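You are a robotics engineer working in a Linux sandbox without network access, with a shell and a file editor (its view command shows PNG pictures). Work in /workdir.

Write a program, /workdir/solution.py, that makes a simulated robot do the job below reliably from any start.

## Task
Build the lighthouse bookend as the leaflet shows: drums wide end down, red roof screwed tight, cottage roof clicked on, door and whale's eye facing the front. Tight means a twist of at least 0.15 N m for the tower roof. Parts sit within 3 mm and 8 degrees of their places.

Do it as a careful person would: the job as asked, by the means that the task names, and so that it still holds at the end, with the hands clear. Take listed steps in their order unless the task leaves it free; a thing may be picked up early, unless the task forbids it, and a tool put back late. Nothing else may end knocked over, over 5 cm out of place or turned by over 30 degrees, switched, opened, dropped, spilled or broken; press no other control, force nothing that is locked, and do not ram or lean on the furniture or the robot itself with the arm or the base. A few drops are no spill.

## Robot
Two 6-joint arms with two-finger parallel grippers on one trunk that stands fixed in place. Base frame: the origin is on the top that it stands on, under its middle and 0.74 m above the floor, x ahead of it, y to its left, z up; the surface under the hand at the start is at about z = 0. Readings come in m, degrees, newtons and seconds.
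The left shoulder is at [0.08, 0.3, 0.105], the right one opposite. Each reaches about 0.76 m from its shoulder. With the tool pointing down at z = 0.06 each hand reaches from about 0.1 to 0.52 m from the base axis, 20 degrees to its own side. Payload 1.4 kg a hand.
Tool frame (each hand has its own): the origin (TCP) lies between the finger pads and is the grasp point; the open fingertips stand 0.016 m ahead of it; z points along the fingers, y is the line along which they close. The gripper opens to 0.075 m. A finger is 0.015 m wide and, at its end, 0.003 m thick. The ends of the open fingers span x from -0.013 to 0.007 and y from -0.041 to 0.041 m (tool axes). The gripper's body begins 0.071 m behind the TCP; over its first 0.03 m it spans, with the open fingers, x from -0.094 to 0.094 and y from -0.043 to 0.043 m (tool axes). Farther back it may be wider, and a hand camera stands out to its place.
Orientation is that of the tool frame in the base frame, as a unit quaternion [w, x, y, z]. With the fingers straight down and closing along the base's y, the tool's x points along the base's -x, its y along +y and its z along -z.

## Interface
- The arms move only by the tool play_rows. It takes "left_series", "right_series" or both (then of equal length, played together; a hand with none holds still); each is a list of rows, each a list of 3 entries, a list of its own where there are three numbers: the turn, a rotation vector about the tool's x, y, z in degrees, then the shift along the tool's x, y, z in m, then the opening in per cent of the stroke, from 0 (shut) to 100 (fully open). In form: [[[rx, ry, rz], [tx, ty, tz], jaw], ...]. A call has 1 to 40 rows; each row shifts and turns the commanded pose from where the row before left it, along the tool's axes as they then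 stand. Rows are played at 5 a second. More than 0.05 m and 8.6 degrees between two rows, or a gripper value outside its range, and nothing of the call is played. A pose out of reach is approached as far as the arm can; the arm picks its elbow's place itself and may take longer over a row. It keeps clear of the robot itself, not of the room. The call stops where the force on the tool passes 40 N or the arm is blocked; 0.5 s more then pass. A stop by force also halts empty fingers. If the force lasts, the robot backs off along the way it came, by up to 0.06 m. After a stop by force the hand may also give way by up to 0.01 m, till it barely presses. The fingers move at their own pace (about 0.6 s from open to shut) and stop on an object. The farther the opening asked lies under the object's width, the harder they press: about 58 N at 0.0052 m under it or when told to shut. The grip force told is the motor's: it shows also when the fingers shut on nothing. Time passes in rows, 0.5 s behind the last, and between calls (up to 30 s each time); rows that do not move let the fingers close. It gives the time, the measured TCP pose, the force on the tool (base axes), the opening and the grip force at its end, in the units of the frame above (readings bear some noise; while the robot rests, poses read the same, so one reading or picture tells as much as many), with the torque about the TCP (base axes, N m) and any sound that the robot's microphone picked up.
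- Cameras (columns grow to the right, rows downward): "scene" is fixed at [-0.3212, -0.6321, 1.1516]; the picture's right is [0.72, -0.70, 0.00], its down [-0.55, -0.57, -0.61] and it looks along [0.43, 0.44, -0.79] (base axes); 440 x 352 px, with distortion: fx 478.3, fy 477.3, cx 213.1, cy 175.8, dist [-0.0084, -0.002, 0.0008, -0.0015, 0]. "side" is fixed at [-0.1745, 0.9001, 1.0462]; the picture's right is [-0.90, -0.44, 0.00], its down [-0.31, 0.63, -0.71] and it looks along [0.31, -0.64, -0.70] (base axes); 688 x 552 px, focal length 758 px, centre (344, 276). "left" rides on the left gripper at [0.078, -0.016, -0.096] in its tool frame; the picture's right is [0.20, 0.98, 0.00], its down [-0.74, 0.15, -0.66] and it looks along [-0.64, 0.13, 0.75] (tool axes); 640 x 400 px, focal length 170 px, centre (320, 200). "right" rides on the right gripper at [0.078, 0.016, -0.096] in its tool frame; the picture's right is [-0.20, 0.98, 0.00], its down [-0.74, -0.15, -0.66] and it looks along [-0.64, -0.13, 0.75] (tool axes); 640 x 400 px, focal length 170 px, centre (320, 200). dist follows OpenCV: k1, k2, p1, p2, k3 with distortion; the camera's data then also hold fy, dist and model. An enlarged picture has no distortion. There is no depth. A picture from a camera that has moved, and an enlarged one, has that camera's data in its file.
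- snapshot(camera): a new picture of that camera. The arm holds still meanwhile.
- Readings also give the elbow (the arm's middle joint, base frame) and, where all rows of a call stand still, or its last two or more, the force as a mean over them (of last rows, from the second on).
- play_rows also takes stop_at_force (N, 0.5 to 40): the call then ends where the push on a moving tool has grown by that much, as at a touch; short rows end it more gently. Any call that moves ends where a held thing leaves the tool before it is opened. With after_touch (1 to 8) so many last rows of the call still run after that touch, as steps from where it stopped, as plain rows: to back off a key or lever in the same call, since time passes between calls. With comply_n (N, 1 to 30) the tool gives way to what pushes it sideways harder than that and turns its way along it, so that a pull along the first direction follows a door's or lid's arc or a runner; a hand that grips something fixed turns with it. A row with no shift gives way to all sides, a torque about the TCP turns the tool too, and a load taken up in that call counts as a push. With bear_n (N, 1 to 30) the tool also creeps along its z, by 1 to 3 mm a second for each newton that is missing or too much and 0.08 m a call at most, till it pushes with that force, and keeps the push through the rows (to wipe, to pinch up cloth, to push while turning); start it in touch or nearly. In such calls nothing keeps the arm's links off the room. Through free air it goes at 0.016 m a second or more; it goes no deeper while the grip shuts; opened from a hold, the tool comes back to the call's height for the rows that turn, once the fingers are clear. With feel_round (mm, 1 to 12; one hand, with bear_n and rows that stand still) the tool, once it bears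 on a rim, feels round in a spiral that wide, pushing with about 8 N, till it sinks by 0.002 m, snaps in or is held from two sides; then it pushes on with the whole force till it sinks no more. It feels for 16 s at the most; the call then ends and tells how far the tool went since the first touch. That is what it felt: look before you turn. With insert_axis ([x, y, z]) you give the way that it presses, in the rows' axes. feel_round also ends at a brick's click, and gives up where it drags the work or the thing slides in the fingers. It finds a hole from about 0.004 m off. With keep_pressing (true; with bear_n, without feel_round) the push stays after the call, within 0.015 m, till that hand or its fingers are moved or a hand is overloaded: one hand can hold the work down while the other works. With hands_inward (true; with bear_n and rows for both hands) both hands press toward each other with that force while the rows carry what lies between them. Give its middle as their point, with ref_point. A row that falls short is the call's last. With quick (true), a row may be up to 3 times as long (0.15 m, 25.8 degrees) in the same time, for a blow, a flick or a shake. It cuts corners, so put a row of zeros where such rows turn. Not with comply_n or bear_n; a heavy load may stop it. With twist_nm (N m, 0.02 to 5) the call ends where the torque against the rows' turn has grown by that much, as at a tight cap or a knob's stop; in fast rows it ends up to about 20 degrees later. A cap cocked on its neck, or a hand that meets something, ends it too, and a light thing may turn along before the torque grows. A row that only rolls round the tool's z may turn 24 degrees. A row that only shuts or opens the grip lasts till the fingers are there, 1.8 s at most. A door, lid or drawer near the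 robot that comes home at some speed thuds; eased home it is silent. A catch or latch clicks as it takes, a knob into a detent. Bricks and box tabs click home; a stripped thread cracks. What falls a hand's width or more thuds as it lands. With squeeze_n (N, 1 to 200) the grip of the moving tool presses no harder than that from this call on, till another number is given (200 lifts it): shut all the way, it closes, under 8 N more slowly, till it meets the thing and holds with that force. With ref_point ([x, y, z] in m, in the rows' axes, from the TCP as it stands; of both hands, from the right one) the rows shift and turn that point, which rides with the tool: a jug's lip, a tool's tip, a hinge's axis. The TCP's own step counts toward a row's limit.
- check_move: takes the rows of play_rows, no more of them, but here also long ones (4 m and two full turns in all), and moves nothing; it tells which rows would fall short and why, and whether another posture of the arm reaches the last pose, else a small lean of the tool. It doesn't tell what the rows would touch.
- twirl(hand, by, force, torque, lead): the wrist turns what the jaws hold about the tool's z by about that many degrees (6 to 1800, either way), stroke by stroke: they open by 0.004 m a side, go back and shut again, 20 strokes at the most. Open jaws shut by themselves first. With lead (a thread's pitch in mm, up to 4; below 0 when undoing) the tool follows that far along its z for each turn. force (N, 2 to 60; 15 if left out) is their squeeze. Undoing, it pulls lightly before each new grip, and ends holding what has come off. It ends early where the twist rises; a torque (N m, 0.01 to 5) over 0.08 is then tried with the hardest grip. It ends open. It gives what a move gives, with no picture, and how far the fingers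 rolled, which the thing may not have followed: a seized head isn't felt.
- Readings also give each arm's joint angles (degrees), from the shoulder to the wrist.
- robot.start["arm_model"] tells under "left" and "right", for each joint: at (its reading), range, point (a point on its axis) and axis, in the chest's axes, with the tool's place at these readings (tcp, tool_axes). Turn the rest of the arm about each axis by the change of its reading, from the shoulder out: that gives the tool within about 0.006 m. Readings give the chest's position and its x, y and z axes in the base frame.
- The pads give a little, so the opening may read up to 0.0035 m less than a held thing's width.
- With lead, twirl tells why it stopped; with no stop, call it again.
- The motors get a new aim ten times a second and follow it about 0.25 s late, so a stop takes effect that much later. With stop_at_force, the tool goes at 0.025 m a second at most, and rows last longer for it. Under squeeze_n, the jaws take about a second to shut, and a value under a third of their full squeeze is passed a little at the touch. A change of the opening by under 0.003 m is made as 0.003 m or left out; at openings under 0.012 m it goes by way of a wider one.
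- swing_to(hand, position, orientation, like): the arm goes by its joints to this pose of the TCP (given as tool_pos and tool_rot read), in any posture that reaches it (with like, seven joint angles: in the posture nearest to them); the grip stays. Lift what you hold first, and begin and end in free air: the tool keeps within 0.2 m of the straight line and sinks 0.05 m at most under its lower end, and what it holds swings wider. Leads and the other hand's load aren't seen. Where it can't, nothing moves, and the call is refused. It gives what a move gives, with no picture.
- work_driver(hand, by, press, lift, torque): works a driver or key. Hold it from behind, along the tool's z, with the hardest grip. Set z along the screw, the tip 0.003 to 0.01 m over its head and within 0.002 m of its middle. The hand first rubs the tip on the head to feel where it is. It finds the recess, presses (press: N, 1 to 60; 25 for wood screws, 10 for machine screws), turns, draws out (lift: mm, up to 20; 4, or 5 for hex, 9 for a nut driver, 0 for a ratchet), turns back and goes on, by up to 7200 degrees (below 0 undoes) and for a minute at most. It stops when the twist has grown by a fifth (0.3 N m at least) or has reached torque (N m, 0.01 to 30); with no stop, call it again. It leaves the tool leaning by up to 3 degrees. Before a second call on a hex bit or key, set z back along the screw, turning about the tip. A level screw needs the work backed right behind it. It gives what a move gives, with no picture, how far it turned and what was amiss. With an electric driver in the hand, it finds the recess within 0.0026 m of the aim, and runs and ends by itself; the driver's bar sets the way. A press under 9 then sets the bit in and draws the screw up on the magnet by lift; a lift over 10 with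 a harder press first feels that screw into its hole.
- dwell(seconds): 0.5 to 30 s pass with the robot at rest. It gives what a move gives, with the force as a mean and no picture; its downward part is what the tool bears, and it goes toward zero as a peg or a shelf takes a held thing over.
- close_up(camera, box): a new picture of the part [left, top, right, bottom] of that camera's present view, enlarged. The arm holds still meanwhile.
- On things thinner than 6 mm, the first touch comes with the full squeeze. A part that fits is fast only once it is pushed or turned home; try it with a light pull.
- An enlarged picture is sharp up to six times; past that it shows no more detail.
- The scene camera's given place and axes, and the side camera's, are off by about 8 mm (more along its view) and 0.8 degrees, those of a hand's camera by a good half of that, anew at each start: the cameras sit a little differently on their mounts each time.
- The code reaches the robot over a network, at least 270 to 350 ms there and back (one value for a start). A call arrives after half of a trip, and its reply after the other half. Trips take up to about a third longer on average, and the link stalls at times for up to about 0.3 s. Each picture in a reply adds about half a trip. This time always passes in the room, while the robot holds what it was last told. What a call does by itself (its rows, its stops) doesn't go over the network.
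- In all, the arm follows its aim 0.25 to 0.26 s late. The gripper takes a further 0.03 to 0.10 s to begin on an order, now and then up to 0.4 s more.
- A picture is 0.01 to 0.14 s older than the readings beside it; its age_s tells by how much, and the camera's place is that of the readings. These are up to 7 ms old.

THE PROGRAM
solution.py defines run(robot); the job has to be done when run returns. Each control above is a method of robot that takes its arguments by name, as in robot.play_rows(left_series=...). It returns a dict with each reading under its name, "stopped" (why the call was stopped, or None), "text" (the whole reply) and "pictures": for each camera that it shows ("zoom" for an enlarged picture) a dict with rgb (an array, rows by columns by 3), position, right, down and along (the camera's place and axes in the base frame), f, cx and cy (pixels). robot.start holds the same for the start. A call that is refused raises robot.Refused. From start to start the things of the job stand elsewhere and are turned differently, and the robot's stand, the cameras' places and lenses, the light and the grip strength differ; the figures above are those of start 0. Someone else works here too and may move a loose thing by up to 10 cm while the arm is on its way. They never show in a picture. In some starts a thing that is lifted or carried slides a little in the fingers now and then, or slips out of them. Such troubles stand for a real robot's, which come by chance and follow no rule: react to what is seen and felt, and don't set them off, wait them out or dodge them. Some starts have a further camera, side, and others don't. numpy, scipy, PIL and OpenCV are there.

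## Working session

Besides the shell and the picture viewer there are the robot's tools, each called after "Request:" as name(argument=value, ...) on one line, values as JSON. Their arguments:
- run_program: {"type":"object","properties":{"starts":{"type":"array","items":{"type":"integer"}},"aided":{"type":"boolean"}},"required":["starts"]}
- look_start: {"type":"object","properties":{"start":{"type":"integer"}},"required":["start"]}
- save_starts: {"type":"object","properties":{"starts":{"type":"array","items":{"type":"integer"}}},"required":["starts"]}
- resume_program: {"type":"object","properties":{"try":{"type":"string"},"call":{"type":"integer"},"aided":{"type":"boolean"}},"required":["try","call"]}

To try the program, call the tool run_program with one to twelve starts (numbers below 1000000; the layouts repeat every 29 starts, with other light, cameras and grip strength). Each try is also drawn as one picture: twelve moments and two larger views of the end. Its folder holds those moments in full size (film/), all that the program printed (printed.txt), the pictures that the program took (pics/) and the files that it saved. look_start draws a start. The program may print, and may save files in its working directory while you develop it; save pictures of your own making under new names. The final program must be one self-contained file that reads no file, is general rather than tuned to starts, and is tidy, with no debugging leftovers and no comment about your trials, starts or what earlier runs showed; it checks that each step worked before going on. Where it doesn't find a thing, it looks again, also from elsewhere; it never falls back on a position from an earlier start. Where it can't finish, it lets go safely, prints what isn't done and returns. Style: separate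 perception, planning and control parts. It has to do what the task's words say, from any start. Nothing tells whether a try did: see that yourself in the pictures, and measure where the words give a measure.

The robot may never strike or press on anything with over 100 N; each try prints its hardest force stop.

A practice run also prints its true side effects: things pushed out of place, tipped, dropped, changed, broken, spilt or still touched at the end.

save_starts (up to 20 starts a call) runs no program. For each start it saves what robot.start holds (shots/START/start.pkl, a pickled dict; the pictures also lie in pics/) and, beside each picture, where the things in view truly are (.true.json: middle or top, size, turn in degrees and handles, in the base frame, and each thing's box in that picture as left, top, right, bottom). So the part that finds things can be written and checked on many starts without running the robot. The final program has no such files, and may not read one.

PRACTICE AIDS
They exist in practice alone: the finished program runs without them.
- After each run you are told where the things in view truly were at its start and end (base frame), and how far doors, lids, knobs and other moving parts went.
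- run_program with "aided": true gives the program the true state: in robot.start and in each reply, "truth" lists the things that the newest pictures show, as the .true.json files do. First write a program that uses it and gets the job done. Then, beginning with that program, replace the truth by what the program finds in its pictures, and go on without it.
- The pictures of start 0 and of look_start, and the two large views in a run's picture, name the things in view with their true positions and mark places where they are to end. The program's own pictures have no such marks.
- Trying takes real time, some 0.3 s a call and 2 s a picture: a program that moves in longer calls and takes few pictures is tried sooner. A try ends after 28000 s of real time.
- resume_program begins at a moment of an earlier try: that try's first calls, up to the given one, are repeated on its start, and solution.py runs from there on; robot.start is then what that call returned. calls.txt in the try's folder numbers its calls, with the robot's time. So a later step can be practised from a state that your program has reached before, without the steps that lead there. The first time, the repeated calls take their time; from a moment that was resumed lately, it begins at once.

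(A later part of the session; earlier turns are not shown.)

```bash
cd /workdir; W=200 ./lg 048_start90 | head -90
```

```text
 9 15.8 survey left True None [0. 0. 0. 0. 0. 0.] [0. 0. 0.]
 13 23.9 base put anew False
 13 23.9 survey left True 0.93 [-0. 0.6 1.13 4.5 -0.05 -0.05] [25.14 0.15 1.32]
 38 47.6 survey left True None [-0. 0.6 1.13 4.5 -0.05 -0.05] [25.14 0.15 1.32]
 52 61.6 survey left True 0.96 [-0.14 0.34 0.7 5.29 -0.29 -1.34] [25.34 2.79 -0.26]
 63 71.7 survey left True 0.78 [-0.03 0.49 0.27 5.62 -1.01 -0.41] [23.3 3.52 -0.65]
 70 80.4 survey left True 0.83 [ 0.32 0.57 -0.33 6.24 -1.17 -0.79] [21.27 2.03 -1.79]
 76 88.4 survey left True 0.93 [ 0.19 0.57 -0.61 6.6 -1.16 -0.68] [20.58 2.62 -2.58]
 86 101.9 survey right True 0.94 [-0.45 -0.14 -0.45 -1.36 -0.82 1.85] [-8.55 3.27 -1.13]
 94 111.4 survey right True None [-0.45 -0.14 -0.45 -1.36 -0.82 1.85] [-8.55 3.27 -1.13]
 100 119.4 survey right True 0.98 [-0.44 -0.2 -0.45 -1.38 -0.38 2.14] [-8.21 1.37 -0.34]
 104 124.2 survey right True 0.83 [-0.37 -0.05 -0.34 -1.38 -0.1 2.18] [-7.36 -0.22 1.24]
 109 133.1 survey right True None [-0.37 -0.05 -0.34 -1.38 -0.1 2.18] [-7.36 -0.22 1.24]
 110 136.6 found [0.68 0.73 0.62 0.71 0.55 0.56 0.58 0.57 0.49 0.54 0.56] 0
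 110 136.6 PICK whale 0 right 10 12 2.81
 115 150.2 look whale 0 0.91 True [-0.4 0.8 -0.2 deg | -17.3 -2.5 7.5 mm] true [0.208, -0.145, 0.027] -79.0
 119 153.7 look whale 0 0.97 True [-0.3 0.3 0.1 deg | -0.8 0.0 -1.5 mm] true [0.208, -0.145, 0.027] -79.0
 122 159.3 at part 0.97 [0.2 0.0 -0.1 deg | -0.4 -0.7 -0.6 mm] [ 1.1 -0.9 1.2]
 123 161.3 gripped 11.30 24.70 [0.2 -0.1 0.2 deg | 0.2 -0.3 0.8 mm]
 126 163.6 near whale 0.97 0.75 [0.4 0.7 -0.2 deg | 0.4 0.5 0.4 mm]
 134 174.1 near whale 0.96 0.76 [-0.2 -0.2 -0.1 deg | -0.1 -0.1 -0.2 mm]
 138 181.8 set down [-0.1 -0.3 0.1 deg | 1.9 -1.1 9.3 mm]
 142 185.5 look whale 0 0.88 True [-0.3 -0.6 -0.1 deg | -0.2 -0.4 -6.8 mm] true [0.188, 0.111, 0.019] -75.0
 142 185.5 PICK whale 0 left 5 0 1.41
 143 185.5 check left hand would fall short: row 12, 13, 14, 15, 16, 17, 18, 19, 20 (row 12: the arm would meet the other arm; short by 0.013 m and 4.0 degrees; no cle
 143 185.5 PICK whale 0 left -5 0 1.47
 144 185.5 check left hand would fall short: row 12, 13, 14, 15, 16, 17, 18, 19 (row 12: the arm would meet the other arm; short by 0.017 m and 6.0 degrees; no clear p
 144 185.5 PICK whale 0 left -15 0 1.63
 145 185.5 check left hand would fall short: row 12, 13, 14, 15, 16, 17, 18, 19 (row 12: the arm would meet the other arm; short by 0.02 m and 6.0 degrees; no clear po
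 145 185.5 PICK whale 0 right 10 12 2.64
 154 200.2 look whale 0 0.89 True [-0.2 -0.7 -0.1 deg | 0.3 0.2 0.6 mm] true [0.188, 0.111, 0.019] -75.0
 158 203.6 look whale 0 0.98 True [-0.5 -0.1 0.1 deg | -0.7 -0.2 -1.0 mm] true [0.188, 0.111, 0.019] -75.0
 161 209.2 at part 0.52 [0.1 -0.2 0.2 deg | 0.1 -0.2 -0.5 mm] [0.3 2. 0.9]
 162 211.1 gripped 11.30 25.30 [-0.0 0.0 -0.1 deg | 0.1 1.0 1.3 mm]
 165 213.9 near whale 0.86 0.74 [0.4 -0.1 -0.0 deg | -1.0 -0.9 0.6 mm]
 173 223.8 near whale 0.89 0.76 [-0.1 0.1 0.1 deg | 0.1 -0.1 0.2 mm]
 180 236.2 set down [0.1 0.2 -0.1 deg | 0.9 -0.4 2.6 mm]
 184 239.8 look whale 0 0.94 True [-0.3 -0.6 0.1 deg | 1.0 -0.4 -0.2 mm] true [0.19, 0.111, 0.019] -90.0
 184 239.8 PICK whale 0 left 5 0 1.42
 185 239.8 check left hand would fall short: row 13, 14, 15, 16, 17, 18, 19, 20, 21, 22, 23, 24, 25, 26, 27, 28 (row 13: the arm would meet the other arm; short by 0.0
 185 239.8 PICK whale 0 left -5 0 1.48
 186 239.8 check left hand would fall short: row 13, 14, 15, 16, 17, 18, 19, 20, 21, 22, 23 (row 13: the arm would meet the other arm; short by 0.015 m and 6.0 degrees
 186 239.8 PICK whale 0 left -15 0 1.61
 187 239.8 check left hand would fall short: row 13, 14, 15, 16, 17, 18, 19, 20, 21, 22 (row 13: the arm would meet the other arm; short by 0.02 m and 7.0 degrees; no 
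 187 239.8 PICK whale 0 left 15 0 2.62
 188 239.8 check left hand would fall short: row 14, 15, 16, 17, 18, 19, 20, 21, 22, 23, 24, 25, 26, 27, 28 (row 14: the arm would meet the other arm; short by 0.019 m
 188 239.8 PICK whale 0 right 10 12 2.63
 197 259.6 look whale 0 0.91 True [-0.1 -0.8 -0.1 deg | 0.7 0.6 0.3 mm] true [0.19, 0.111, 0.019] -90.0
 201 263.2 look whale 0 0.98 True [-0.6 -0.3 0.0 deg | -0.8 -0.3 -0.6 mm] true [0.19, 0.111, 0.019] -90.0
 205 270.2 at part 0.70 [0.1 -0.3 0.2 deg | 0.0 -0.4 -0.6 mm] [-0.1 -1.8 -0.5]
 206 272.1 gripped 11.30 25.40 [-0.0 0.1 0.2 deg | 0.3 -0.4 1.9 mm]
 209 274.4 near whale 0.95 0.77 [-0.2 -0.2 -0.3 deg | -0.4 0.3 0.3 mm]
 217 288.3 near whale 0.91 0.82 [0.1 -0.2 -0.1 deg | 0.0 0.1 -0.2 mm]
 224 300.6 set down [0.3 0.1 -0.2 deg | 0.2 0.9 2.6 mm]
 228 304.4 look whale 0 0.96 True [-0.2 0.5 0.4 deg | 0.2 -0.3 0.1 mm] true [0.189, 0.117, 0.019] -60.0
 228 304.4 PICK whale 0 left 5 0 1.40
 229 304.4 check left hand would fall short: row 11, 12, 13, 14, 15, 16, 17, 18 (row 11: the arm would meet the other arm; short by 0.017 m and 5.0 degrees; no clear p
 229 304.4 PICK whale 0 left -5 0 1.47
 230 304.4 check left hand would fall short: row 11, 12, 13, 14, 15, 16, 17, 18 (row 11: the arm would meet the other arm; short by 0.019 m and 6.0 degrees; no clear p
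 230 304.4 PICK whale 0 left -15 0 1.63
 231 304.4 check left hand would fall short: row 11, 12, 13, 14, 15, 16, 17, 18 (row 11: the arm would meet the other arm; short by 0.009 m and 3.0 degrees; no clear p
 231 304.4 PICK whale 0 right 10 12 2.66
 240 330.8 look whale 0 0.88 True [-0.1 0.3 -0.2 deg | 0.3 0.1 -0.0 mm] true [0.189, 0.117, 0.019] -60.0
 244 334.3 look whale 0 0.98 True [-0.4 -0.1 -0.1 deg | -0.2 0.2 -0.6 mm] true [0.189, 0.117, 0.019] -60.0
 249 342.6 at part 0.38 [0.0 -0.1 -0.2 deg | 0.0 -0.0 0.4 mm] [-1.3 -2.6 0. ]
 250 345.2 gripped 11.30 25.80 [0.1 -0.2 -0.3 deg | -0.6 -0.1 -0.0 mm]
 253 348.3 near whale 0.91 0.84 [0.1 0.0 -0.0 deg | 0.4 -0.0 0.5 mm]
 261 358.5 near whale 0.92 0.84 [0.1 0.1 0.1 deg | 0.1 0.0 0.2 mm]
 268 370.7 set down [0.1 0.2 0.4 deg | 0.8 -2.0 2.9 mm]
 272 374.4 look whale 0 0.93 True [-0.3 -0.9 -0.1 deg | 0.7 1.1 -0.4 mm] true [0.184, 0.117, 0.019] -105.0
 272 374.4 PICK whale 0 left 5 0 1.43
 273 374.4 check left hand would fall short: row 14, 15, 16, 17, 18, 19, 20, 21, 22, 23, 24, 25, 26, 27, 28, 29, 30 (row 14: the arm would meet the other arm; short by
 273 374.4 PICK whale 0 left -5 0 1.51
 274 374.4 check left hand would fall short: row 13, 14, 15, 16, 17, 18, 19, 20, 21, 22, 23 (row 13: the arm would meet the other arm; short by 0.005 m and 2.0 degrees
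 274 374.4 PICK whale 0 left -15 0 1.75
 275 374.4 check left hand would fall short: row 13, 14, 15, 16, 17, 18, 19, 20, 21, 22, 23 (row 13: the arm would meet the other arm; short by 0.01 m and 4.0 degrees;
 275 374.4 PICK whale 0 left 15 0 2.64
 276 374.4 check left hand would fall short: row 14, 15, 16, 17, 18, 19, 20, 21, 22, 23, 24, 25, 26, 27, 28, 29, 30 (row 14: the arm would meet the other arm; short by
 276 374.4 PICK whale 0 right 15 12 2.64
 285 396.0 look whale 0 0.88 True [0.0 -0.6 -0.1 deg | -0.6 0.6 -0.4 mm] true [0.184, 0.117, 0.019] -105.0
 289 399.5 look whale 0 0.96 True [-0.4 -0.4 0.0 deg | 0.3 -0.2 0.5 mm] true [0.184, 0.117, 0.019] -105.0
 293 406.4 at part 0.73 [-0.0 -0.4 0.1 deg | 0.5 0.3 -0.4 mm] [-0.8 0. 1.5]
 294 408.6 gripped 11.30 25.50 [0.1 -0.2 -0.1 deg | 1.2 0.6 1.0 mm]
 297 410.9 near whale 0.92 0.82 [0.4 -0.3 -0.1 deg | -0.6 -0.7 0.5 mm]
 305 421.0 near whale 0.88 0.77 [0.2 -0.2 0.1 deg | 0.0 0.1 -0.1 mm]
 312 433.8 set down [0.0 -0.0 0.2 deg | -0.6 -1.4 1.3 mm]
 316 437.3 look whale 0 0.95 True [-0.3 -0.4 -0.1 deg | 0.5 0.7 0.1 mm] true [0.256, 0.133, 0.019] -90.0
 316 437.3 PICK whale 0 left 5 0 1.43
 317 437.3 check left hand would fall short: row 18, 19, 20, 21, 22, 23, 24, 25, 26, 27, 28, 29 (row 18: the arm would meet the other arm; short by 0.003 m and 1.0 deg
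 317 437.3 PICK whale 0 left -5 0 1.50
```

```bash
cd /workdir && cat src/plan.py
```

```text
from scene import *
from collections import namedtuple
from heapq import heappop, heappush
from itertools import product
from operator import itemgetter
from scipy.spatial import cKDTree

STEPS = 24
STEP = 2 * np.pi / STEPS
LEANS = np.radians(np.arange(-35, 41, 5))
PAD = np.array([0, 0, 0.010])
TRAVEL = np.radians([0, -25, 10, 84, 0, 0])
PARKED = {'left': TRAVEL + [1.05, 0, 0, 0, 0, 0], 'right': TRAVEL - [1.05, 0, 0, 0, 0, 0]}
RESTING = {hand: chain(other, PARKED[other])[0][:2] for hand, other in (HANDS, HANDS[::-1])}
OPEN, LIFT, HOVER, STAND_OFF = 0.075, 0.05, 0.025, 0.07

Grasp = namedtuple('Grasp', 'hand lean step')
Leg = namedtuple('Leg', 'cost grasp goal')


def grip_pose(part, lean, step):
    """The tool's pose in the part's frame, with the pads on the part's axis."""
    R = tool_rot(step * STEP, lean)
    drop = -((finger_shape(0).points - PAD) @ R[2]).min()
    return pose(R, (part.tips + drop) * UP - R @ PAD)


def opening(part, step):
    return min(OPEN, part.width(step * STEP) + 0.019)


def threading_height(part):
    """How far above its seat a part is clear of what it is to go on or in."""
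    if part in (*RINGS, TOWER_ROOF):
        return ROD_TOP - part.seat[2, 3]
    return {WHALE: 0.012, COTTAGE: 0.011, COTTAGE_ROOF: 0.0065}[part]


def release_height(part, T):
    """How far above its seat a part is let go, which the tool at T would seat: the rod must stay short of the palm."""
    return max(0.0, ROD_TOP - T[2, 3] - 0.054 / max(-T[2, 2], 0.5)) if part in RINGS else 0.0


class Body:
    """Convex solids, for distances to points."""

    def __init__(self, solids):
        self.solids = solids
        self.planes = np.vstack([solid.planes for solid in solids]).astype(np.float32)
        self.firsts = np.cumsum([0] + [len(solid.planes) for solid in solids[:-1]])
        self.points = np.vstack([solid.points for solid in solids])
        self.low, self.high = self.points.min(0) - 0.04, self.points.max(0) + 0.04

    def distance(self, T, points):
        """The least distance of the points from the body at pose T, up to 0.04 m."""
        local = (points - T[:3, 3]) @ T[:3, :3]
        local = local[((local > self.low) & (local < self.high)).all(1)].astype(np.float32)
        if not len(local):
            return 0.04
        heights = self.planes[:, :3] @ local.T + self.planes[:, 3:]
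        return min(0.04, min(part.max(0).min() for part in np.split(heights, self.firsts[1:])))


@lru_cache(maxsize=None)
def finger_body(gap_mm):
    return Body(finger_shape(gap_mm).solids)


@lru_cache(maxsize=None)
def hand_body(hand):
    """What lies behind the fingers: the palm, the motor, and the camera on its stalk."""
    y = -0.018 if hand == 'left' else 0.018
    stalk = [(x, b + dy, z + dz) for x, b, z in ((-0.017, 0, -0.124), (0.085, y, -0.105))
             for dy in (-0.005, 0.005) for dz in (-0.005, 0.005)]
    return Body([box((-0.096, 0.007), (-0.043, 0.043), (-0.095, -0.064), 'black'), Solid(stalk, 'black'),
                 lathe([(0.032, -0.23), (0.032, -0.09)], 'black', (-0.044, 0), 8),
                 box((0.072, 0.098), (y - 0.014, y + 0.014), (-0.119, -0.091), 'black')])


@lru_cache(maxsize=None)
def part_body(part):
    return Body([Solid(part.shape.points, 'plain', edges=False) if part.turns
                 else lathe([(part.radius, 0), (part.radius, part.height)], 'plain', sides=12)])


def surface(solids, spacing):
    """Points all over these solids' surfaces."""
    points = []
    for solid in solids:
        low, high = solid.points.min(0), solid.points.max(0)
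        if (high - low).min() > 0.001:
            grid = np.meshgrid(*[np.linspace(a, b, int((b - a) / spacing) + 2) for a, b in zip(low, high)])
            grid = np.stack(grid, -1).reshape(-1, 3)
            heights = grid @ solid.planes[:, :3].T + solid.planes[:, 3]
            height, face = heights.max(1), heights.argmax(1)
            points.append((grid - height[:, None] * solid.planes[face, :3])[np.abs(height) < spacing / 2])
    return np.vstack(points)


@lru_cache(maxsize=None)
def skin(part):
    """Points all over a part. The rod, which is easily caught, counts as thicker."""
    sleeve = lathe([(0.009, 0.08), (0.009, ROD_TOP + 0.005)], 'plain', ROD, 12)
    return surface(part.shape.solids + [sleeve] * (part is BASE), 0.006)


@lru_cache(maxsize=None)
def hand_skin(hand, gap_mm):
    fingers = finger_shape(gap_mm)
    return np.vstack([fingers.points, surface(fingers.solids, 0.007), surface(hand_body(hand).solids, 0.014)])


def segment_distance(points, a, b):
    run = np.subtract(b, a)
    offset = points - a
    return np.linalg.norm(offset - np.clip(offset @ run / (run @ run), 0, 1)[:, None] * run, axis=1).min()


class Space:
    """What a hand has to keep clear of: the known things but the given ones, the ground and the robot itself."""

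    def __init__(self, scene, but=()):
        self.errors = {hand: scene.calibration.errors(hand) for hand in HANDS}
        heights = scene.ground.heights()
        cells = at_height(GROUND, heights)
        self.rims = cells[(heights > 0) & (heights < 0.015)]
        self.things = np.vstack([cells[::2, ::2][heights[::2, ::2] >= 0.015],
                                 *[apply(T, skin(part)) for part, T in scene.poses.items() if part not in but]])

    def around(self, place, radius=0.26):
        near = copy(self)
        near.things, near.rims = (points[np.linalg.norm(points[:, :2] - place[:2], axis=1) < radius]
                                  for points in (self.things, self.rims))
        return near

    def strain(self, hand, q):
        """A cost for joints near their limits and for a hand near the robot itself; inf where the arm can't go."""
        if margin(q) < 0.04:
            return np.inf
        offsets, shift, _ = self.errors[hand]
        read = ik(hand, moved(fk(hand, q - sag(q) - offsets), -shift))
        slack, bend = min(margin(q), margin(read)), min(q[2], read[2])
        if slack < 0.04 or bend < -1.15:
            return np.inf
        (shoulder, elbow, _, _), T = chain(hand, q)
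        points = apply(T, np.vstack([hand_body(hand).points, finger_body(66).points]))
        own = min(*[segment_distance(points, root * [1, 1, 0], root + 0.02 * UP) - 0.068 for root in ROOT.values()],
                  segment_distance(points, shoulder, elbow) - 0.055, segment_distance(points, [0, 0, 0], UP) - 0.078,
                  segment_distance(points, *RESTING[hand]) - 0.07)
        if own < -0.012:
            return np.inf
        return crowding(slack, 0.2) + 2.5 * crowding(own, 0.035) + max(0, -0.75 - bend) * 2

    def clearance(self, hand, T, gap, held=None):
        """The room round the fingers with what they hold, and the room round the rest of the hand."""
        ahead = finger_body(round(gap / MM)).distance(T, self.things)
        if held:
            ahead = min(ahead, part_body(held[0]).distance(T @ held[1], self.things))
        return ahead, min(hand_body(hand).distance(T, self.things), apply(T, hand_body(hand).points)[:, 2].min() - TRAY_FLOOR)

    def room(self, hand, q, gap, held=None):
        """The least room round the hand, what it holds, and the wrist."""
        (_, _, forearm, wrist), T = chain(hand, q)
        return min(*self.clearance(hand, T, gap, held), segment_distance(self.things, forearm, wrist) - 0.04)

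    def cost(self, hand, T, gap, rise):
        """A cost for working with the hand at this pose and up to `rise` above it."""
        cost = 0.0
        for height in (rise, 0.0):
            cost = max(cost, self.strain(hand, ik(hand, raised(T, height))))
            if cost == np.inf:
                return cost
        ahead, behind = np.min([self.clearance(hand, raised(T, height), gap) for height in (0.0, rise / 2, rise)], 0)
        if min(ahead, behind) < 0.001:
            return np.inf
        rims = max(0.0, min(body.distance(T, self.rims) for body in (finger_body(round(gap / MM)), hand_body(hand))))
        return cost + 3 * crowding(ahead, 0.018) + 4 * crowding(behind, 0.026) + 3.5 * crowding(rims, 0.01)


def crowding(room, enough):
    return max(0.0, 1 - room / enough) ** 2


def posture_cost(hand, T):
    """Prefers a slight lean, with the hand in line with its arm."""
    turn = np.arctan2(*(T[:2, 3] - ROOT[hand][:2])[::-1]) - yaw_of(T) + np.pi
    return 0.6 * (-T[2, 0] - 0.2) ** 2 + 0.08 * (1 - np.cos(turn))


class Planner:
    """Chooses how each part is taken, carried and set down."""

    def __init__(self, scene):
        self.scene = scene
        self.failed, self.barred = [], []

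    def space_at(self, part, P, on_base):
        """The things round a part at pose P. On the rod, the rod and the tower belong to the work."""
        if not on_base or part.turns:
            space = Space(self.scene, but=[part]).around(P[:3, 3])
            space.things = space.things[on_base | (space.things[:, 2] > self.scene.level(P[:2, 3]) + 0.001)]
            return space
        space = Space(self.scene, but=[part, BASE, *RINGS]).around(P[:3, 3])
        space.things = np.vstack([space.things, apply(self.scene.poses[BASE], skin(BASE)[skin(BASE)[:, 0] < -0.09])])
        return space

    def cost(self, space, hand, part, T, gap, on_base):
        """The cost of taking or setting down a part with the tool at T."""
        low = release_height(part, T) if on_base else 0.0
        top = threading_height(part) + HOVER if on_base else LIFT
        return space.cost(hand, raised(T, low), gap - 0.008 * on_base, top - low) + posture_cost(hand, T) + self.repeats(hand, T)

    def repeats(self, hand, T):
        """A cost for trying again what has failed; inf for a pose that the robot has refused."""
        if any(who == hand and pose_gap(B, T) < 0.012 for who, B in self.barred):
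            return np.inf
        return sum(repetition(F, T) for who, F in self.failed if who == hand)

    def costs(self, part, P, on_base, any_way=False):
        """For a part at pose P, the cost of each hand, lean and heading."""
        table, space = np.full((len(HANDS), len(LEANS), STEPS), np.inf), self.space_at(part, P, on_base)
        for h, l, step in np.ndindex(table.shape):
            if HANDS[h] in self.scene.calibrated and (any_way or part.width(step * STEP)):
                gap = opening(part, 0 if any_way else step)
                table[h, l, step] = self.cost(space, HANDS[h], part, P @ grip_pose(part, LEANS[l], step), gap, on_base)
        return table

    def best_turn(self, hand, P, gap, on_base, any_way=False):
        """The cheapest way round to set the held part down at P: its cost and the part's pose."""
        part, grasp = self.scene.held[hand]
        space = self.space_at(part, P, on_base)
        goals = [P @ pose(rot_z(step * STEP)) for step in (range(STEPS) if any_way else part.symmetry(STEPS))]
        return min(((self.cost(space, hand, part, goal @ inv(grasp), gap, on_base), goal) for goal in goals), key=itemgetter(0))

    def spots(self, part):
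        """Free places, well apart and within reach, where a part may be set down on its way."""
        room, level = self.scene.ground.room()
        taken = np.vstack([apply(T, skin(other))[::7, :2] for other, T in self.scene.poses.items() if other is not part])
        room = np.minimum(room, cKDTree(taken).query(GROUND)[0])
        reach = np.array([np.linalg.norm(GROUND - ROOT[hand][:2], axis=2) for hand in HANDS])
        found = []
        for badness in (np.abs(reach - 0.33).max(0), np.abs(reach[0] - 0.33), np.abs(reach[1] - 0.33)):
            score = np.where((room > part.radius + 0.022) & (GROUND[..., 0] > 0.13), np.minimum(room, 0.07) - 0.25 * badness, -1)
            for _ in range(3):
                for spot in found:
                    score[np.linalg.norm(GROUND - spot[:2], axis=2) < 0.07] = -1
                cell = np.unravel_index(score.argmax(), score.shape)
                if score[cell] > -1:
                    found.append(np.array([*GROUND[cell], level[cell]]))
        return found

    def seat(self, part):
        return self.scene.poses[BASE] @ part.seat

    def next_leg(self, part):
        """The best way to take the part now, and where to: its seat, or a spot from which the seat can be reached."""
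        P, seat = self.scene.poses[part], self.seat(part)
        take, put = self.costs(part, P, False), self.costs(part, seat, True)
        best = best_leg(take, put, seat, part.symmetry(STEPS))
        if best.cost > 2.0:
            ways = np.array([0.0 if part.width(step * STEP) else np.inf for step in range(STEPS)])
            for spot in self.spots(part):
                stop = self.costs(part, pose(None, spot), False, any_way=True)
                for turn in range(STEPS if part.turns else 1):
                    there = np.roll(stop, -turn, 2) + ways
                    first = best_leg(take, there, upright(*spot, turn * STEP), part.symmetry(STEPS))
                    cost = first.cost + best_leg(there, put, seat, part.symmetry(STEPS)).cost + 1.2
                    if cost < best.cost:
                        best = first._replace(cost=cost)
        return best if best.cost < np.inf else None

    def first_grip(self, form):
        """The best way to take a fallen part so that the other hand can then take it the right way up, or None."""
        take, best = self.costs(form, self.scene.poses[form], False), Leg(np.inf, None, None)
        for h, l, step in zip(*np.unravel_index(take.argsort(None), take.shape)):
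            if take[h, l, step] + 0.1 < best.cost:
                grasp = Grasp(HANDS[h], LEANS[l], int(step))
                for cost, _ in second_grips(grasp.hand, form, inv(grip_pose(form, *grasp[1:])), form.width(step * STEP))[:1]:
                    best = min(best, Leg(take[h, l, step] + cost, grasp, None), key=itemgetter(0))
        return best if best.cost < np.inf else None

    def meeting(self, giver, gap):
        """The best way to hand over a fallen part: its cost, the giver's pose and the other hand's grasp."""
        (form, grasp), space, side = self.scene.held[giver], Space(self.scene), np.sign(ROOT[giver][1])
        places = [spot + height * UP for spot in self.spots(form)[:2] for height in (0.15, 0.24)] + [np.array([0.33, 0, 0.3])]
        turns = [tool_rot(-side * heading, lean) @ rot_z(roll)
                 for heading, lean, roll in np.radians(list(product((50, 90), (0, 30, 60, 90), range(0, 360, 30))))]

        def cost_of(hand, T):
            postures = [ik(hand, backed(T, back)) for back in (0.0, STAND_OFF)]
            cost = max(space.strain(hand, q) for q in postures)
            return cost + 8 * crowding(min(space.room(hand, q, OPEN) for q in postures), 0.04) if cost < 1 else np.inf

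        best = (np.inf, None, None)
        for (cost, second), place in product(second_grips(giver, form, grasp, gap)[:6], places):
            reach = grasp @ form.frame @ grip_pose(form.whole, *second[1:])
            for T in (pose(R, place) for R in turns):
                total = cost + 2 * place[2] + 3 * crowding(side * (T @ reach - T)[1, 2], 1.2) + self.repeats(giver, T)
                for hand, goal in ((second.hand, T @ reach), (giver, T)):
                    total += cost_of(hand, goal) if total < best[0] else 0.0
                best = min(best, (total, T, second), key=itemgetter(0))
        return best

    def resting_place(self, hand, gap):
        """Where to set down a held part that cannot be put on its seat with this grip, or None."""
        part, _ = self.scene.held[hand]
        options = [self.best_turn(hand, pose(None, spot), gap, False, any_way=True) for spot in self.spots(part)]
        cost, goal = min(options, key=itemgetter(0), default=(np.inf, None))
        return goal if cost < np.inf else None

    def overlook(self, hand, q):
        """A posture on the way to q in which the hand is still higher than all on the table."""
        for share in np.linspace(0, 1, 11):
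            if apply(fk(hand, drawn(q, share)), [PAD, *hand_body(hand).points])[:, 2].min() > ROD_TOP + 0.045:
                break
        return drawn(q, share)

    def vantages(self, place):
        """Hands and postures that show a place from near by and from several sides, the easiest first."""
        space, found = Space(self.scene), []
        for hand, step in product(self.scene.calibrated, range(0, STEPS, 3)):
            poses = [pose(tool_rot(step * STEP, lean), place + rot_z(step * STEP) @ [0.02, 0, height])
                     for lean in (0.0, 0.25, 0.5) for height in (0.1, 0.19)]
            found.append(min(((space.cost(hand, T, OPEN, 0.01) + posture_cost(hand, T) + T[2, 3], hand, ik(hand, T))
                              for T in poses), key=itemgetter(0)))
        return [(hand, q) for cost, hand, q in sorted(found, key=itemgetter(0)) if cost < 1.0]

    def stroke(self, P):
        """The best hand and lean for screwing the roof at P, with the widest sweep of headings that it can make."""
        table = self.costs(TOWER_ROOF, P, True)
        options = []
        for h, l, first in np.ndindex(table.shape):
            for count in range(4, 11):
                worst = table[h, l, np.arange(first, first + count + 1) % STEPS].max()
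                options.append((worst + 6 / count, Grasp(HANDS[h], LEANS[l], first + count), count * STEP))
        return min(options, key=itemgetter(0))

    def routes(self, hand, start, goal, gap, obstacles):
        """Clear ways from one posture to another, more or less drawn up towards the travel posture; the best first."""
        space, held = Space(self.scene), self.scene.held.get(hand)
        space.things = np.vstack([space.things, obstacles])

        def room(q):
            return space.room(hand, q, gap, held)

        def lifted(q, height):
            higher = ik(hand, raised(fk(hand, q), height))
            return higher if margin(higher) > 0.1 else lifted(q, height - 0.01) if height > 0.015 else q

        def exits(q):
            low, high = lifted(q, 0.04), lifted(q, 0.11)
            detours = [high + change for change in ([0.3, 0, 0, 0, 0, 0], [-0.3, 0, 0, 0, 0, 0], [0, -0.12, -0.2, 0, 0, 0])]
            return [[q], *[[q, low, drawn(low, share)] for share in (0.0, 0.5, 1.0)], [q, low, high, drawn(high, 0.7)],
                    *[[q, low, high, aside, drawn(aside, 1.0)] for aside in detours]]

        def risk(route):
            cost, along, total = 0.0, 0.0, route_length(route)
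            for a, b in zip(route, route[1:]):
                length = route_length([a, b])
                for share in np.linspace(0, 1, int(length / 0.015) + 2)[1:]:
                    here, q = along + share * length, a + share * (b - a)
                    needed, there = min(0.03, ends[0] + 0.15 * here, ends[1] + 0.15 * (total - here)) - 0.002, room(q)
                    if there < min(0.0, needed - 0.008):
                        return np.inf
                    cost += 220 * max(0.0, needed - there) + 2 * (space.strain(hand, q) == np.inf)
                along += length
            return cost

        ends, routes = (room(start), room(goal)), [out + back[::-1] for out in exits(start) for back in exits(goal)]
        queue = sorted((route_length(route), k, False) for k, route in enumerate(routes))
        while queue and queue[0][0] < np.inf:
            cost, k, weighed = heappop(queue)
            if weighed:
                yield routes[k][1:]
            else:
                heappush(queue, (cost + risk(routes[k]), k, True))


def second_grips(giver, form, grasp, gap):
    """How the other hand may take a fallen part the right way up out of these fingers: costs and grasps, the best first."""
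    part, taker, wide, found = form.whole, OTHER[giver], hand_skin(giver, round(gap / MM) + 11), []
    things = apply(inv(grasp @ form.frame), np.vstack([hand_skin(giver, round(gap / MM)), wide, wide - [0, 0, 0.025]]))
    for lean, step in product(LEANS[1::2], range(0, STEPS, 2)):
        if part.width(step * STEP):
            grip, gaps = grip_pose(part, lean, step), (part.width(step * STEP), opening(part, step))
            bodies, room = [*[finger_body(round(gap / MM)) for gap in gaps], hand_body(taker)], np.full(3, 0.04)
            for back in (0.0, 0.025):
                if room.min() > 0.001:
                    room = np.minimum(room, [body.distance(backed(grip, back), things) for body in bodies])
            if room.min() > 0.001:
                cost = 5 * crowding(room[:2].min(), 0.012) + 5 * crowding(room[2], 0.03) + (lean - 0.2) ** 2
                found.append((cost, Grasp(taker, lean, step)))
    return sorted(found)


def survey_postures(hand, turns):
    """Travel postures for these azimuths and rolls of the left arm (degrees), mirrored for the right one."""
    return [TRAVEL + np.radians([azimuth, 0, 0, 0, 0, roll]) * (1 if hand == 'left' else -1) for azimuth, roll in turns]


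def drawn(q, share):
    """A posture drawn up by this share towards the travel posture."""
    return q + share * (TRAVEL - q) * [0, 1, 1, 1, 1, 0]


def repetition(A, B):
    """A cost for trying the tool's pose B after A has failed: for being the same pose, and for the same finger places."""
    tips = np.linalg.norm(apply(inv(A) @ B, PAD) - PAD) + 0.03 * np.linalg.norm(np.cross(A[:3, 1], B[:3, 1]))
    return 1.5 * np.exp(-(pose_gap(A, B) / 0.018) ** 2) + 1.5 * np.exp(-(tips / 0.012) ** 2)


def route_length(route):
    return float(np.linalg.norm(np.diff(route, axis=0) * [0.35, 0.35, 0.3, 0.2, 0.2, 0.1], axis=1).sum())


def best_leg(take, put, goal, shifts):
    """The cheapest pair of taking and putting with one hand and lean; `shifts` are the part's equivalent turns."""
    total = np.array([take + np.roll(put, -shift, 2) for shift in shifts])
    s, h, l, step = np.unravel_index(total.argmin(), total.shape)
    return Leg(total.min(), Grasp(HANDS[h], LEANS[l], int(step)), goal @ pose(rot_z(shifts[s] * STEP)))
```

```bash
cd /workdir && cat src/arm.py; W=220 ./lg 048_start80 | grep -n "SETBACK" | head
```

```text
from plan import *
from log import *  # DEV


def between(A, B, share):
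    return pose(A[:3, :3] @ rot(share * rotvec(A[:3, :3].T @ B[:3, :3])), A[:3, 3] + share * (B[:3, 3] - A[:3, 3]))


class Setback(Exception):
    """A step did not work out and has to be planned anew."""


class Arm:
    """One arm. Its methods take true poses and joint angles; the calibration turns them into the robot's readings."""

    def __init__(self, robot, hand, scene):
        self.robot, self.hand, self.scene = robot, hand, scene
        self.command = self.reading
        self.trust = 8
        self.jaw = 100.0

    def read(self, name):
        return self.scene.reply[f'{self.hand}_{name}']

    @property
    def reading(self):
        return reading_of(self.scene.reply, self.hand)

    @property
    def gap(self):
        return self.read('gripper_width')

    def joints_at(self, reading):
        return self.scene.calibration.posture(self.hand, reading)

    @property
    def joints(self):
        return self.joints_at(self.reading)

    @property
    def tool(self):
        return fk(self.hand, self.joints)

    @property
    def aim(self):
        """The true pose that the arm is told to hold."""
        return fk(self.hand, self.joints_at(self.command))

    @property
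    def points(self):
        """Points all over the hand and what it holds."""
        part, grasp = self.scene.held.get(self.hand, (None, None))
        return apply(self.tool, np.vstack([hand_skin(self.hand, round(self.gap / MM)), *([apply(grasp, skin(part))] if part else [])]))

    def view(self):
        view = View(self.robot, self.hand, self.gap, self.scene)
        check_mount(view, self)  # DEV
        return view

    def rows(self, path):
        poses = [self.command] + self.scene.calibration.readings(self.hand, path)
        steps = [twist(inv(A) @ B) for A, B in zip(poses, poses[1:])]
        return [[np.degrees(step[:3]).tolist(), step[3:].tolist(), self.jaw] for step in steps], poses[-1]

    def send(self, rows, **options):
        self.scene.reply = self.robot.play_rows(**{f'{self.hand}_series': rows}, **options)
        if self.scene.held.get(self.hand, [None])[0] is COTTAGE_ROOF:
            self.scene.clicked |= any(sound in str(self.scene.reply.get('heard')) for sound in ('snap', 'click'))

    def play(self, path, **options):
        """Plays one row for each posture of the path. Tells whether all were played."""
        for first in range(0, len(path), 40):
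            rows, self.command = self.rows(path[first:first + 40])
            self.send(rows, **options)
            cut = self.scene.reply['stopped'] or any('out of reach' in key for key in self.scene.reply)
            if cut and 'stop_at_force' not in options: log('   stop', self.scene.reply['stopped'], [(k, self.scene.reply[k]) for k in self.scene.reply if 'out of reach' in k])  # DEV
            if cut or 'bear_n' in options:
                self.command, self.trust = self.reading, 0
            if cut:
                return False
        return True

    def recall(self):
        """The robot's own aim is lost after a stop; in free air the readings tell where it lies."""
        self.trust = min(self.trust + 1, 8)
        self.command = between(self.command, self.reading, 1 / self.trust)

    def paced(self, route):
        """One posture for each row on the way through these postures, starting and ending gently."""
        route = np.array([self.joints_at(self.command), *route])
        fine = np.vstack([np.linspace(a, b, 30, endpoint=False) for a, b in zip(route, route[1:])] + [route[-1]])
        poses = [fk(self.hand, q) for q in fine]
        steps = np.array([twist(inv(A) @ B) for A, B in zip(poses, poses[1:])]).reshape(-1, 2, 3)
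        run = np.append(0, np.cumsum((np.linalg.norm(steps, axis=2) / [0.13, 0.04]).max(1) + 1e-9))
        pace = np.concatenate([[0.3, 0.65], np.ones(int(max(run[-1] - 1.2, 0))), [0.65, 0.35, 0.15, 0.05]])
        at = np.cumsum(pace) / pace.sum() * run[-1]
        return list(np.array([np.interp(at, run, joint) for joint in fine.T]).T)

    def can_travel(self, route):
        """Asks the robot whether it would go through these postures."""
        path = self.paced(route)
        rows, _ = self.rows(path[::-(len(path) // 40 + 1)][::-1])
        try:
            text = self.robot.check_move(**{f'{self.hand}_series': rows})['text']
        except self.robot.Refused:
            return False
        if 'fall short' in text: log('   check', text[:150])  # DEV
        return 'fall short' not in text

    def can_reach(self, T):
        """Asks the robot whether it would come down to this pose from above."""
        postures = [ik(self.hand, raised(T, height)) for height in (LIFT, LIFT / 2, 0.0)]
        return self.can_travel([drawn(self.joints, 1.0), drawn(postures[0], 1.0), *postures])

    def travel(self, route):
        if not self.play(self.paced(route)):
            raise Setback('the arm did not get through')
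        self.recall()

    def trace(self, poses, **options):
        path = [ik(self.hand, T) for T in poses]
        if any(margin(q) < -0.1 for q in path):
            raise Setback('a pose is out of reach')
        return self.play(path, **options)

    def line(self, goal, step=0.012, rest=0, **options):
        """Goes straight to a pose, by `step` metres a row, and stands still for `rest` rows."""
        start = self.aim
        change = twist(inv(start) @ goal)
        count = int(max(np.linalg.norm(change[:3]) / min(0.12, 8 * step), np.linalg.norm(change[3:]) / step)) + 1
        return self.trace([between(start, goal, k / count) for k in range(1, count + 1)] + [goal] * rest, **options)

    def settle(self, goal, tolerance):
        """Goes to a pose nearby, and makes up for what the soft joints leave short. Gives what is still missing."""
        self.line(goal, 0.006, rest=1)
        for _ in range(3):
            short = goal[:3, 3] - self.tool[:3, 3]
            if not tolerance < np.linalg.norm(short) < 0.008:
                break
            self.line(pose(self.aim[:3, :3], self.aim[:3, 3] + 0.6 * short), rest=1)
        return float(np.linalg.norm(goal[:3, 3] - self.tool[:3, 3]))

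    def swirl(self, goal, radii, rows):
        """Sinks to a pose close by in small circles of these radii, which keep the joints from sticking."""
        if pose_gap(self.aim, goal) > 0.015:
            self.line(raised(goal, 0.008), 0.005)
        start, counts = moved(self.aim, at_height((goal - self.aim)[:2, 3], 0.0)), np.arange(rows + 1)
        sizes = np.interp(counts, np.linspace(0, rows, len(radii) + 1), [*radii, 0.0])
        self.trace([moved(between(start, goal, min(1.0, (k + 1) / (0.55 * rows))), size * rot_z(0.4 * np.pi * k)[:, 0])
                    for k, size in zip(counts, sizes)])

    def touch_down(self, depth):
        """Goes down in short steps till the hand no longer follows, and takes the push off. Tells whether it met something."""
        for _ in range(round(depth / 0.0035)):
            before = self.tool[2, 3]
            self.line(raised(self.aim, -0.0035), 0.002)
            if before - self.tool[2, 3] < 0.001:
                self.line(raised(self.aim, 0.004))
                return True
        return False

    def swivel(self, axis, angle, step, **options):
        """Turns the hand about the upright line through a point, by `step` radians a row."""
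        start, count = self.aim, int(abs(angle) / step) + 1
        turns = [pose(None, axis) @ pose(rot_z(angle * k / count)) @ pose(None, -axis) for k in range(1, count + 1)]
        return self.trace([turn @ start for turn in turns], **options)

    def rise(self, height):
        """Goes straight up by this much, or as far as the arm reaches."""
        while height > 0.005 and margin(ik(self.hand, raised(self.aim, height))) < 0.03:
            height -= 0.005
        if height > 0.005:
            self.line(raised(self.aim, height), 0.008)
            self.recall()

    def grip(self, gap, **options):
        self.jaw = float(np.clip(100 * gap / OPEN, 0, 100))
        self.send([[[0, 0, 0], [0, 0, 0], self.jaw]], **options)

    def press(self, force):
        """Bears straight down with this force, and then takes the push off."""
        down = (-self.tool[2, :3]).tolist()
        self.play([self.joints_at(self.command)] * int(4 + force / 3), bear_n=force, insert_axis=down)
        log('   pressed', force, np.array(self.read('ft_force')))  # DEV
        self.relax()

    def relax(self):
        """Takes the push off a hand that bears on something: a stop by force draws the arm's aim back to the hand."""
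        for _ in range(3):
            if not self.line(raised(self.aim, -0.006), 0.001, stop_at_force=0.5):
                break
        self.command, self.trust = self.reading, 0
        for _ in range(12):
            if self.read('ft_force')[2] < 8 or self.reading[2, 3] > self.command[2, 3] + 0.002:
                break
            held_at = self.command
            log('   still pushing', np.array(self.read('ft_force')))  # DEV
            self.line(raised(self.aim, 0.005), 0.003)
            self.command = held_at
        self.command = self.reading
100: 313 426.7 SETBACK the rock disc has slipped from the fingers
170: 495 692.7 SETBACK the large white drum has slipped from the fingers
197: 519 707.0 SETBACK no hand gets over the large white drum
218: 529 707.0 SETBACK no hand gets over the large white drum
256: 584 803.4 SETBACK no hand gets over the large white drum
277: 595 828.5 SETBACK no hand gets over the large white drum
298: 605 828.5 SETBACK no hand gets over the large white drum
319: 615 828.5 SETBACK no hand gets over the large white drum
355: 663 1144.0 SETBACK no hand gets over the large white drum
```

```bash
cd /workdir && W=170 ./lg 048_start80 | sed -n '92,104p;155,260p'
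```

```text
 293 382.9 near cottage roof 0.92 1.00 [0.6 -0.1 -0.1 deg | 0.2 0.7 -0.4 mm]
 293 382.9 SEAT cottage roof 0.82 0.92 [0.6 -0.1 -0.1 deg | 0.2 0.7 -0.4 mm] true [0.438, -0.155, 0.061] 1.0
 293 382.9 PICK rock disc 0 left -10 2 2.73
 304 413.8 look rock disc 0 0.88 True [-0.4 0.3 -0.0 deg | -1.3 -1.8 -2.8 mm] true [0.115, -0.052, 0.007] 152.0
 308 417.0 look rock disc 0 0.92 True [-0.2 0.3 0.0 deg | -0.9 -0.6 0.0 mm] true [0.115, -0.052, 0.007] 152.0
 311 421.9 at part 0.99 [0.2 0.1 -0.0 deg | 0.5 -0.3 -0.8 mm] [-0.1 0. -0.2]
 312 423.7 gripped 54.60 29.50 [0.0 0.2 0.2 deg | 0.8 0.5 1.0 mm]
 313 426.7 stop stopped in row 5 (left hand): the held thing left the tool; the commanded pose is now the measured one []
 313 426.7 SETBACK the rock disc has slipped from the fingers
 314 428.9 LOST rock disc 0.00 true [0.114, -0.048, 0.007] 151.0
 315 430.4 HUNT rock disc [ 0.11 -0.05 0. ]
 319 435.6 survey left True 0.97 [ 0.06 -0.01 -0.16 3.57 -0.46 1.14] [11.85 -1.71 -4.4 ]
 322 435.6 forms rock disc 0.40 [0.88 0.32 0.77]
 456 625.3 aim 0.94 [-0.4 0.1 0.0 deg | -1.1 0.8 133.7 mm] entry 128 T [0.349, -0.164, 0.183] 142.0
 459 630.6 near large red drum 0.87 0.97 [-0.0 0.0 0.0 deg | -0.0 -0.1 0.0 mm]
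 460 630.6 aim 0.93 [-0.3 0.2 -0.0 deg | 0.7 0.2 130.3 mm] entry 128 T [0.351, -0.164, 0.18] 142.0
 463 639.6 near large red drum 0.90 0.97 [-0.0 -0.0 0.0 deg | 0.1 -0.1 0.0 mm]
 464 639.6 aim 0.91 [-0.5 0.1 0.0 deg | 0.0 0.1 121.1 mm] entry 128 T [0.35, -0.164, 0.171] 142.0
 470 649.0 near large red drum 0.00 0.00 [0.0 0.0 0.0 deg | 0.0 0.0 0.0 mm]
 470 649.0 SEAT large red drum 0.94 0.00 [0.0 0.0 0.0 deg | 0.0 0.0 0.0 mm] true [0.351, -0.164, 0.05] 142.0
 476 663.6 near large red drum 0.69 1.00 [-0.5 1.2 -0.0 deg | -0.2 0.3 0.1 mm]
 476 663.6 SEAT large red drum 0.82 0.69 [-0.5 1.2 -0.0 deg | -0.2 0.3 0.1 mm] true [0.351, -0.164, 0.05] 142.0
 476 663.6 PICK large white drum 0 right 20 4 0.03
 485 679.0 look large white drum 0 0.87 True [0.5 0.8 0.0 deg | 1.1 5.5 8.4 mm] true [0.284, 0.098, 0.018] -100.0
 489 681.8 look large white drum 0 0.80 True [0.5 0.7 -0.0 deg | -1.2 0.9 -0.2 mm] true [0.284, 0.098, 0.018] -100.0
 493 688.5 at part 0.51 [0.1 -0.4 -0.1 deg | 0.2 0.2 0.4 mm] [1.1 0.1 0.4]
 494 690.3 gripped 43.10 28.60 [0.0 0.0 -0.0 deg | 2.6 -0.1 2.4 mm]
 495 692.7 stop stopped in row 6 (right hand): the held thing left the tool; the commanded pose is now the measured one []
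 495 692.7 SETBACK the large white drum has slipped from the fingers
 496 694.4 LOST large white drum 0.00 true [0.284, 0.096, 0.018] -106.0
 497 695.8 HUNT large white drum [0.28 0.1 0. ]
 503 707.0 survey left True 0.89 [ 0.15 -0.07 0.07 3.4 -0.53 1.37] [12.95 -1.11 -3.59]
 506 707.0 forms large white drum 0.19 [0.8 0.31 0.6 ]
 509 707.0 near large white drum 0.00 0.00 [0.0 0.0 0.0 deg | 0.0 0.0 0.0 mm]
 509 707.0 SEAT large white drum 0.89 0.00 [0.0 0.0 0.0 deg | 0.0 0.0 0.0 mm] true [0.284, 0.096, 0.018] -106.0
 509 707.0 PICK large white drum 0 right 20 6 0.20
 510 707.0 check right hand would fall short: row 25, 26, 27, 28, 29, 30, 31, 32 (row 25: the arm would meet the other arm; short by 0.01 m and 0.0 degrees; no clear p
 510 707.0 PICK large white drum 0 right 20 2 0.20
 511 707.0 check right hand would fall short: row 19, 20, 21, 22, 23, 24, 25 (row 19: the arm would meet the other arm; short by 0.038 m and 1.0 degrees; no clear post
 511 707.0 PICK large white drum 0 right 30 6 0.28
 512 707.0 check right hand would fall short: row 26, 27, 28, 29, 30 (row 26: the arm would meet the other arm; short by 0.036 m and 2.0 degrees; no clear posture reac
 512 707.0 PICK large white drum 0 right 30 2 0.29
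 513 707.0 check right hand would fall short: row 19, 20, 21, 22, 23, 24, 25 (row 19: the arm would meet the other arm; short by 0.013 m and 1.0 degrees; no clear post
 513 707.0 PICK large white drum 0 right 40 6 0.47
 514 707.0 check right hand would fall short: row 26, 27, 28, 29 (row 26: the arm would meet the other arm; short by 0.019 m and 2.0 degrees; no clear posture reaches 
 514 707.0 PICK large white drum 0 right 40 2 0.47
 515 707.0 check right hand would fall short: row 21, 22, 23 (row 21: the arm would meet the other arm; short by 0.022 m and 2.0 degrees; another posture of the arm re
 515 707.0 PICK large white drum 0 right 25 7 0.49
 516 707.0 check right hand would fall short: row 27, 28, 29, 30, 31, 32, 33, 34 (row 27: the arm would meet the other arm; short by 0.009 m and 1.0 degrees; no clear 
 516 707.0 PICK large white drum 0 right 40 7 0.66
 517 707.0 check right hand would fall short: row 27, 28, 29, 30 (row 27: the arm would meet the other arm; short by 0.027 m and 3.0 degrees; no clear posture reaches 
 517 707.0 PICK large white drum 0 right 20 1 0.70
 518 707.0 check right hand would fall short: row 16, 17, 18, 19, 20 (row 16: the arm would meet the other arm; short by 0.013 m and 1.0 degrees; no clear posture reac
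 518 707.0 PICK large white drum 0 right 30 1 0.74
 519 707.0 check right hand would fall short: row 18, 19, 20, 21, 22, 23, 24 (row 18: the arm would meet the other arm; short by 0.02 m and 1.0 degrees; no clear postu
 519 707.0 SETBACK no hand gets over the large white drum
 519 707.0 PICK large white drum 0 right 30 3 0.85
 520 707.0 check right hand would fall short: row 21, 22, 23, 24, 25, 26, 27 (row 21: the arm would meet the other arm; short by 0.016 m and 1.0 degrees; no clear post
 520 707.0 PICK large white drum 0 right 30 5 0.85
 521 707.0 check right hand would fall short: row 24, 25, 26, 27, 28, 29, 30 (row 24: the arm would meet the other arm; short by 0.02 m and 1.0 degrees; no clear postu
 521 707.0 PICK large white drum 0 right 20 3 0.89
 522 707.0 check right hand would fall short: row 21, 22, 23, 24, 25, 26, 27 (row 21: the arm would meet the other arm; short by 0.038 m and 1.0 degrees; no clear post
 522 707.0 PICK large white drum 0 right 20 5 0.89
 523 707.0 check right hand would fall short: row 24, 25, 26, 27, 28, 29, 30, 31 (row 24: the arm would meet the other arm; short by 0.005 m and 0.0 degrees; no clear 
 523 707.0 PICK large white drum 0 right 15 7 0.90
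 524 707.0 check right hand would fall short: row 27, 28, 29, 30, 31, 32, 33, 34 (row 27: the arm would meet the other arm; short by 0.026 m and 1.0 degrees; no clear 
 524 707.0 PICK large white drum 0 right 40 1 0.91
 525 707.0 check right hand would fall short: row 19, 20, 21 (row 19: the arm would meet the other arm; short by 0.023 m and 2.0 degrees; no clear posture reaches the 
 525 707.0 PICK large white drum 0 right 40 5 0.97
 526 707.0 check right hand would fall short: row 24, 25, 26, 27 (row 24: the arm would meet the other arm; short by 0.005 m and 0.0 degrees; no clear posture reaches 
 526 707.0 PICK large white drum 0 right 40 3 0.97
 527 707.0 check right hand would fall short: row 22, 23, 24 (row 22: the arm would meet the other arm; short by 0.022 m and 2.0 degrees; no clear posture reaches the 
 527 707.0 PICK large white drum 0 right 30 8 1.69
 528 707.0 check right hand would fall short: row 30, 31, 32, 33, 34, 35, 36 (row 30: the arm would meet the other arm; short by 0.039 m and 3.0 degrees; no clear post
 528 707.0 PICK large white drum 0 right 40 4 1.74
 529 707.0 check right hand would fall short: row 24, 25, 26 (row 24: the arm would meet the other arm; short by 0.034 m and 2.0 degrees; no clear posture reaches the 
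 529 707.0 SETBACK no hand gets over the large white drum
 529 707.0 PICK large white drum 0 right 20 8 1.80
 530 707.0 check right hand would fall short: row 29, 30, 31, 32, 33, 34, 35, 36 (row 29: the arm would meet the other arm; short by 0.016 m and 1.0 degrees; no clear 
 530 707.0 PICK large white drum 0 right 40 8 1.82
 531 707.0 check right hand would fall short: row 30, 31, 32, 33, 34, 35, 36 (row 30: the arm would meet the other arm; short by 0.038 m and 5.0 degrees; no clear post
 531 707.0 PICK large white drum 0 right 20 10 1.92
 532 707.0 check right hand would fall short: row 17, 18, 19, 20, 21 (row 17: the arm would meet the other arm; short by 0.009 m and 1.0 degrees; no clear posture reac
 532 707.0 PICK large white drum 0 left 15 18 1.26
 544 765.3 forms large white drum 0.18 [0.83 0.38 0.54]
 544 765.3 look large white drum 0 0.83 True [0.3 0.6 0.0 deg | 0.3 0.8 -0.2 mm] true [0.284, 0.096, 0.018] -106.0
 551 771.3 forms large white drum 0.16 [0.79 0.35 0.45]
 551 771.3 look large white drum 0 0.79 True [0.3 0.7 0.0 deg | 0.3 0.2 -0.2 mm] true [0.284, 0.096, 0.018] -106.0
 554 779.9 at part 1.27 [-0.3 0.0 0.3 deg | -0.6 -0.0 -1.1 mm] [-0.9 -0.1 0.9]
 555 781.7 gripped 42.80 26.60 [0.1 0.1 0.3 deg | -0.2 -0.6 0.7 mm]
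 558 783.9 near large white drum 0.75 0.89 [0.3 0.3 0.0 deg | -0.6 -0.6 0.3 mm]
 562 788.1 near large white drum 0.80 0.99 [-1.4 0.0 0.0 deg | -0.0 -0.6 -1.2 mm]
 570 800.0 set down [-0.0 0.2 -0.3 deg | -0.8 0.2 0.1 mm]
 574 803.4 look large white drum 0 0.66 True [0.2 0.4 0.0 deg | -0.2 0.1 0.4 mm] true [0.195, 0.065, 0.018] -75.0
 574 803.4 PICK large white drum 0 right 20 5 0.03
 575 803.4 check right hand would fall short: row 21, 22, 23, 24, 25, 26, 27, 28, 29 (row 21: the arm would meet the other arm; short by 0.007 m and 0.0 degrees; no cl
 575 803.4 PICK large white drum 0 right 20 6 0.03
 576 803.4 check right hand would fall short: row 23, 24, 25, 26, 27, 28, 29, 30, 31 (row 23: the arm would meet the other arm; short by 0.011 m and 0.0 degrees; no cl
 576 803.4 PICK large white drum 0 right 20 7 0.04
 577 803.4 check right hand would fall short: row 25, 26, 27, 28, 29, 30, 31, 32, 33 (row 25: the arm would meet the other arm; short by 0.006 m and 0.0 degrees; no cl
 577 803.4 PICK large white drum 0 right 20 8 0.05
 578 803.4 check right hand would fall short: row 28, 29, 30, 31, 32, 33, 34, 35 (row 28: the arm would meet the other arm; short by 0.039 m and 3.0 degrees; no clear 
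 578 803.4 PICK large white drum 0 right 20 9 0.07
 579 803.4 check right hand would fall short: row 29, 30, 31, 32, 33, 34, 35, 36, 37 (row 29: the arm would meet the other arm; short by 0.005 m and 0.0 degrees; no cl
 579 803.4 PICK large white drum 0 right 20 10 0.09
 580 803.4 check right hand would fall short: row 16, 17, 18, 19, 20 (row 16: the arm would meet the other arm; short by 0.052 m and 5.0 degrees; no clear posture reac
 580 803.4 PICK large white drum 0 right 20 23 0.10
 581 803.4 check right hand would fall short: row 16, 17, 18, 19, 20, 21, 22, 23 (row 16: the arm would meet the other arm; short by 0.039 m and 4.0 degrees; no clear 
 581 803.4 PICK large white drum 0 right 20 11 0.11
 582 803.4 check right hand would fall short: row 17, 18, 19, 20, 21 (row 17: the arm would meet the other arm; short by 0.056 m and 7.0 degrees; no clear posture reac
 582 803.4 PICK large white drum 0 right 30 5 0.12
 583 803.4 check right hand would fall short: row 22, 23, 24, 25, 26, 27, 28, 29 (row 22: the arm would meet the other arm; short by 0.039 m and 1.0 degrees; no clear 
 583 803.4 PICK large white drum 0 right 30 6 0.12
 584 803.4 check right hand would fall short: row 23, 24, 25, 26, 27, 28, 29, 30, 31 (row 23: the arm would meet the other arm; short by 0.009 m and 0.0 degrees; no cl
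 584 803.4 SETBACK no hand gets over the large white drum
 585 828.5 PICK large white drum 0 right 30 7 0.13
 586 828.5 check right hand would fall short: row 24, 25, 26, 27, 28, 29, 30, 31, 32 (row 24: the arm would meet the other arm; short by 0.015 m and 1.0 degrees; no cl
 586 828.5 PICK large white drum 0 right 20 22 0.15
 587 828.5 check right hand would fall short: row 16, 17, 18, 19, 20 (row 16: the arm would meet the other arm; short by 0.039 m and 5.0 degrees; no clear posture reac
```

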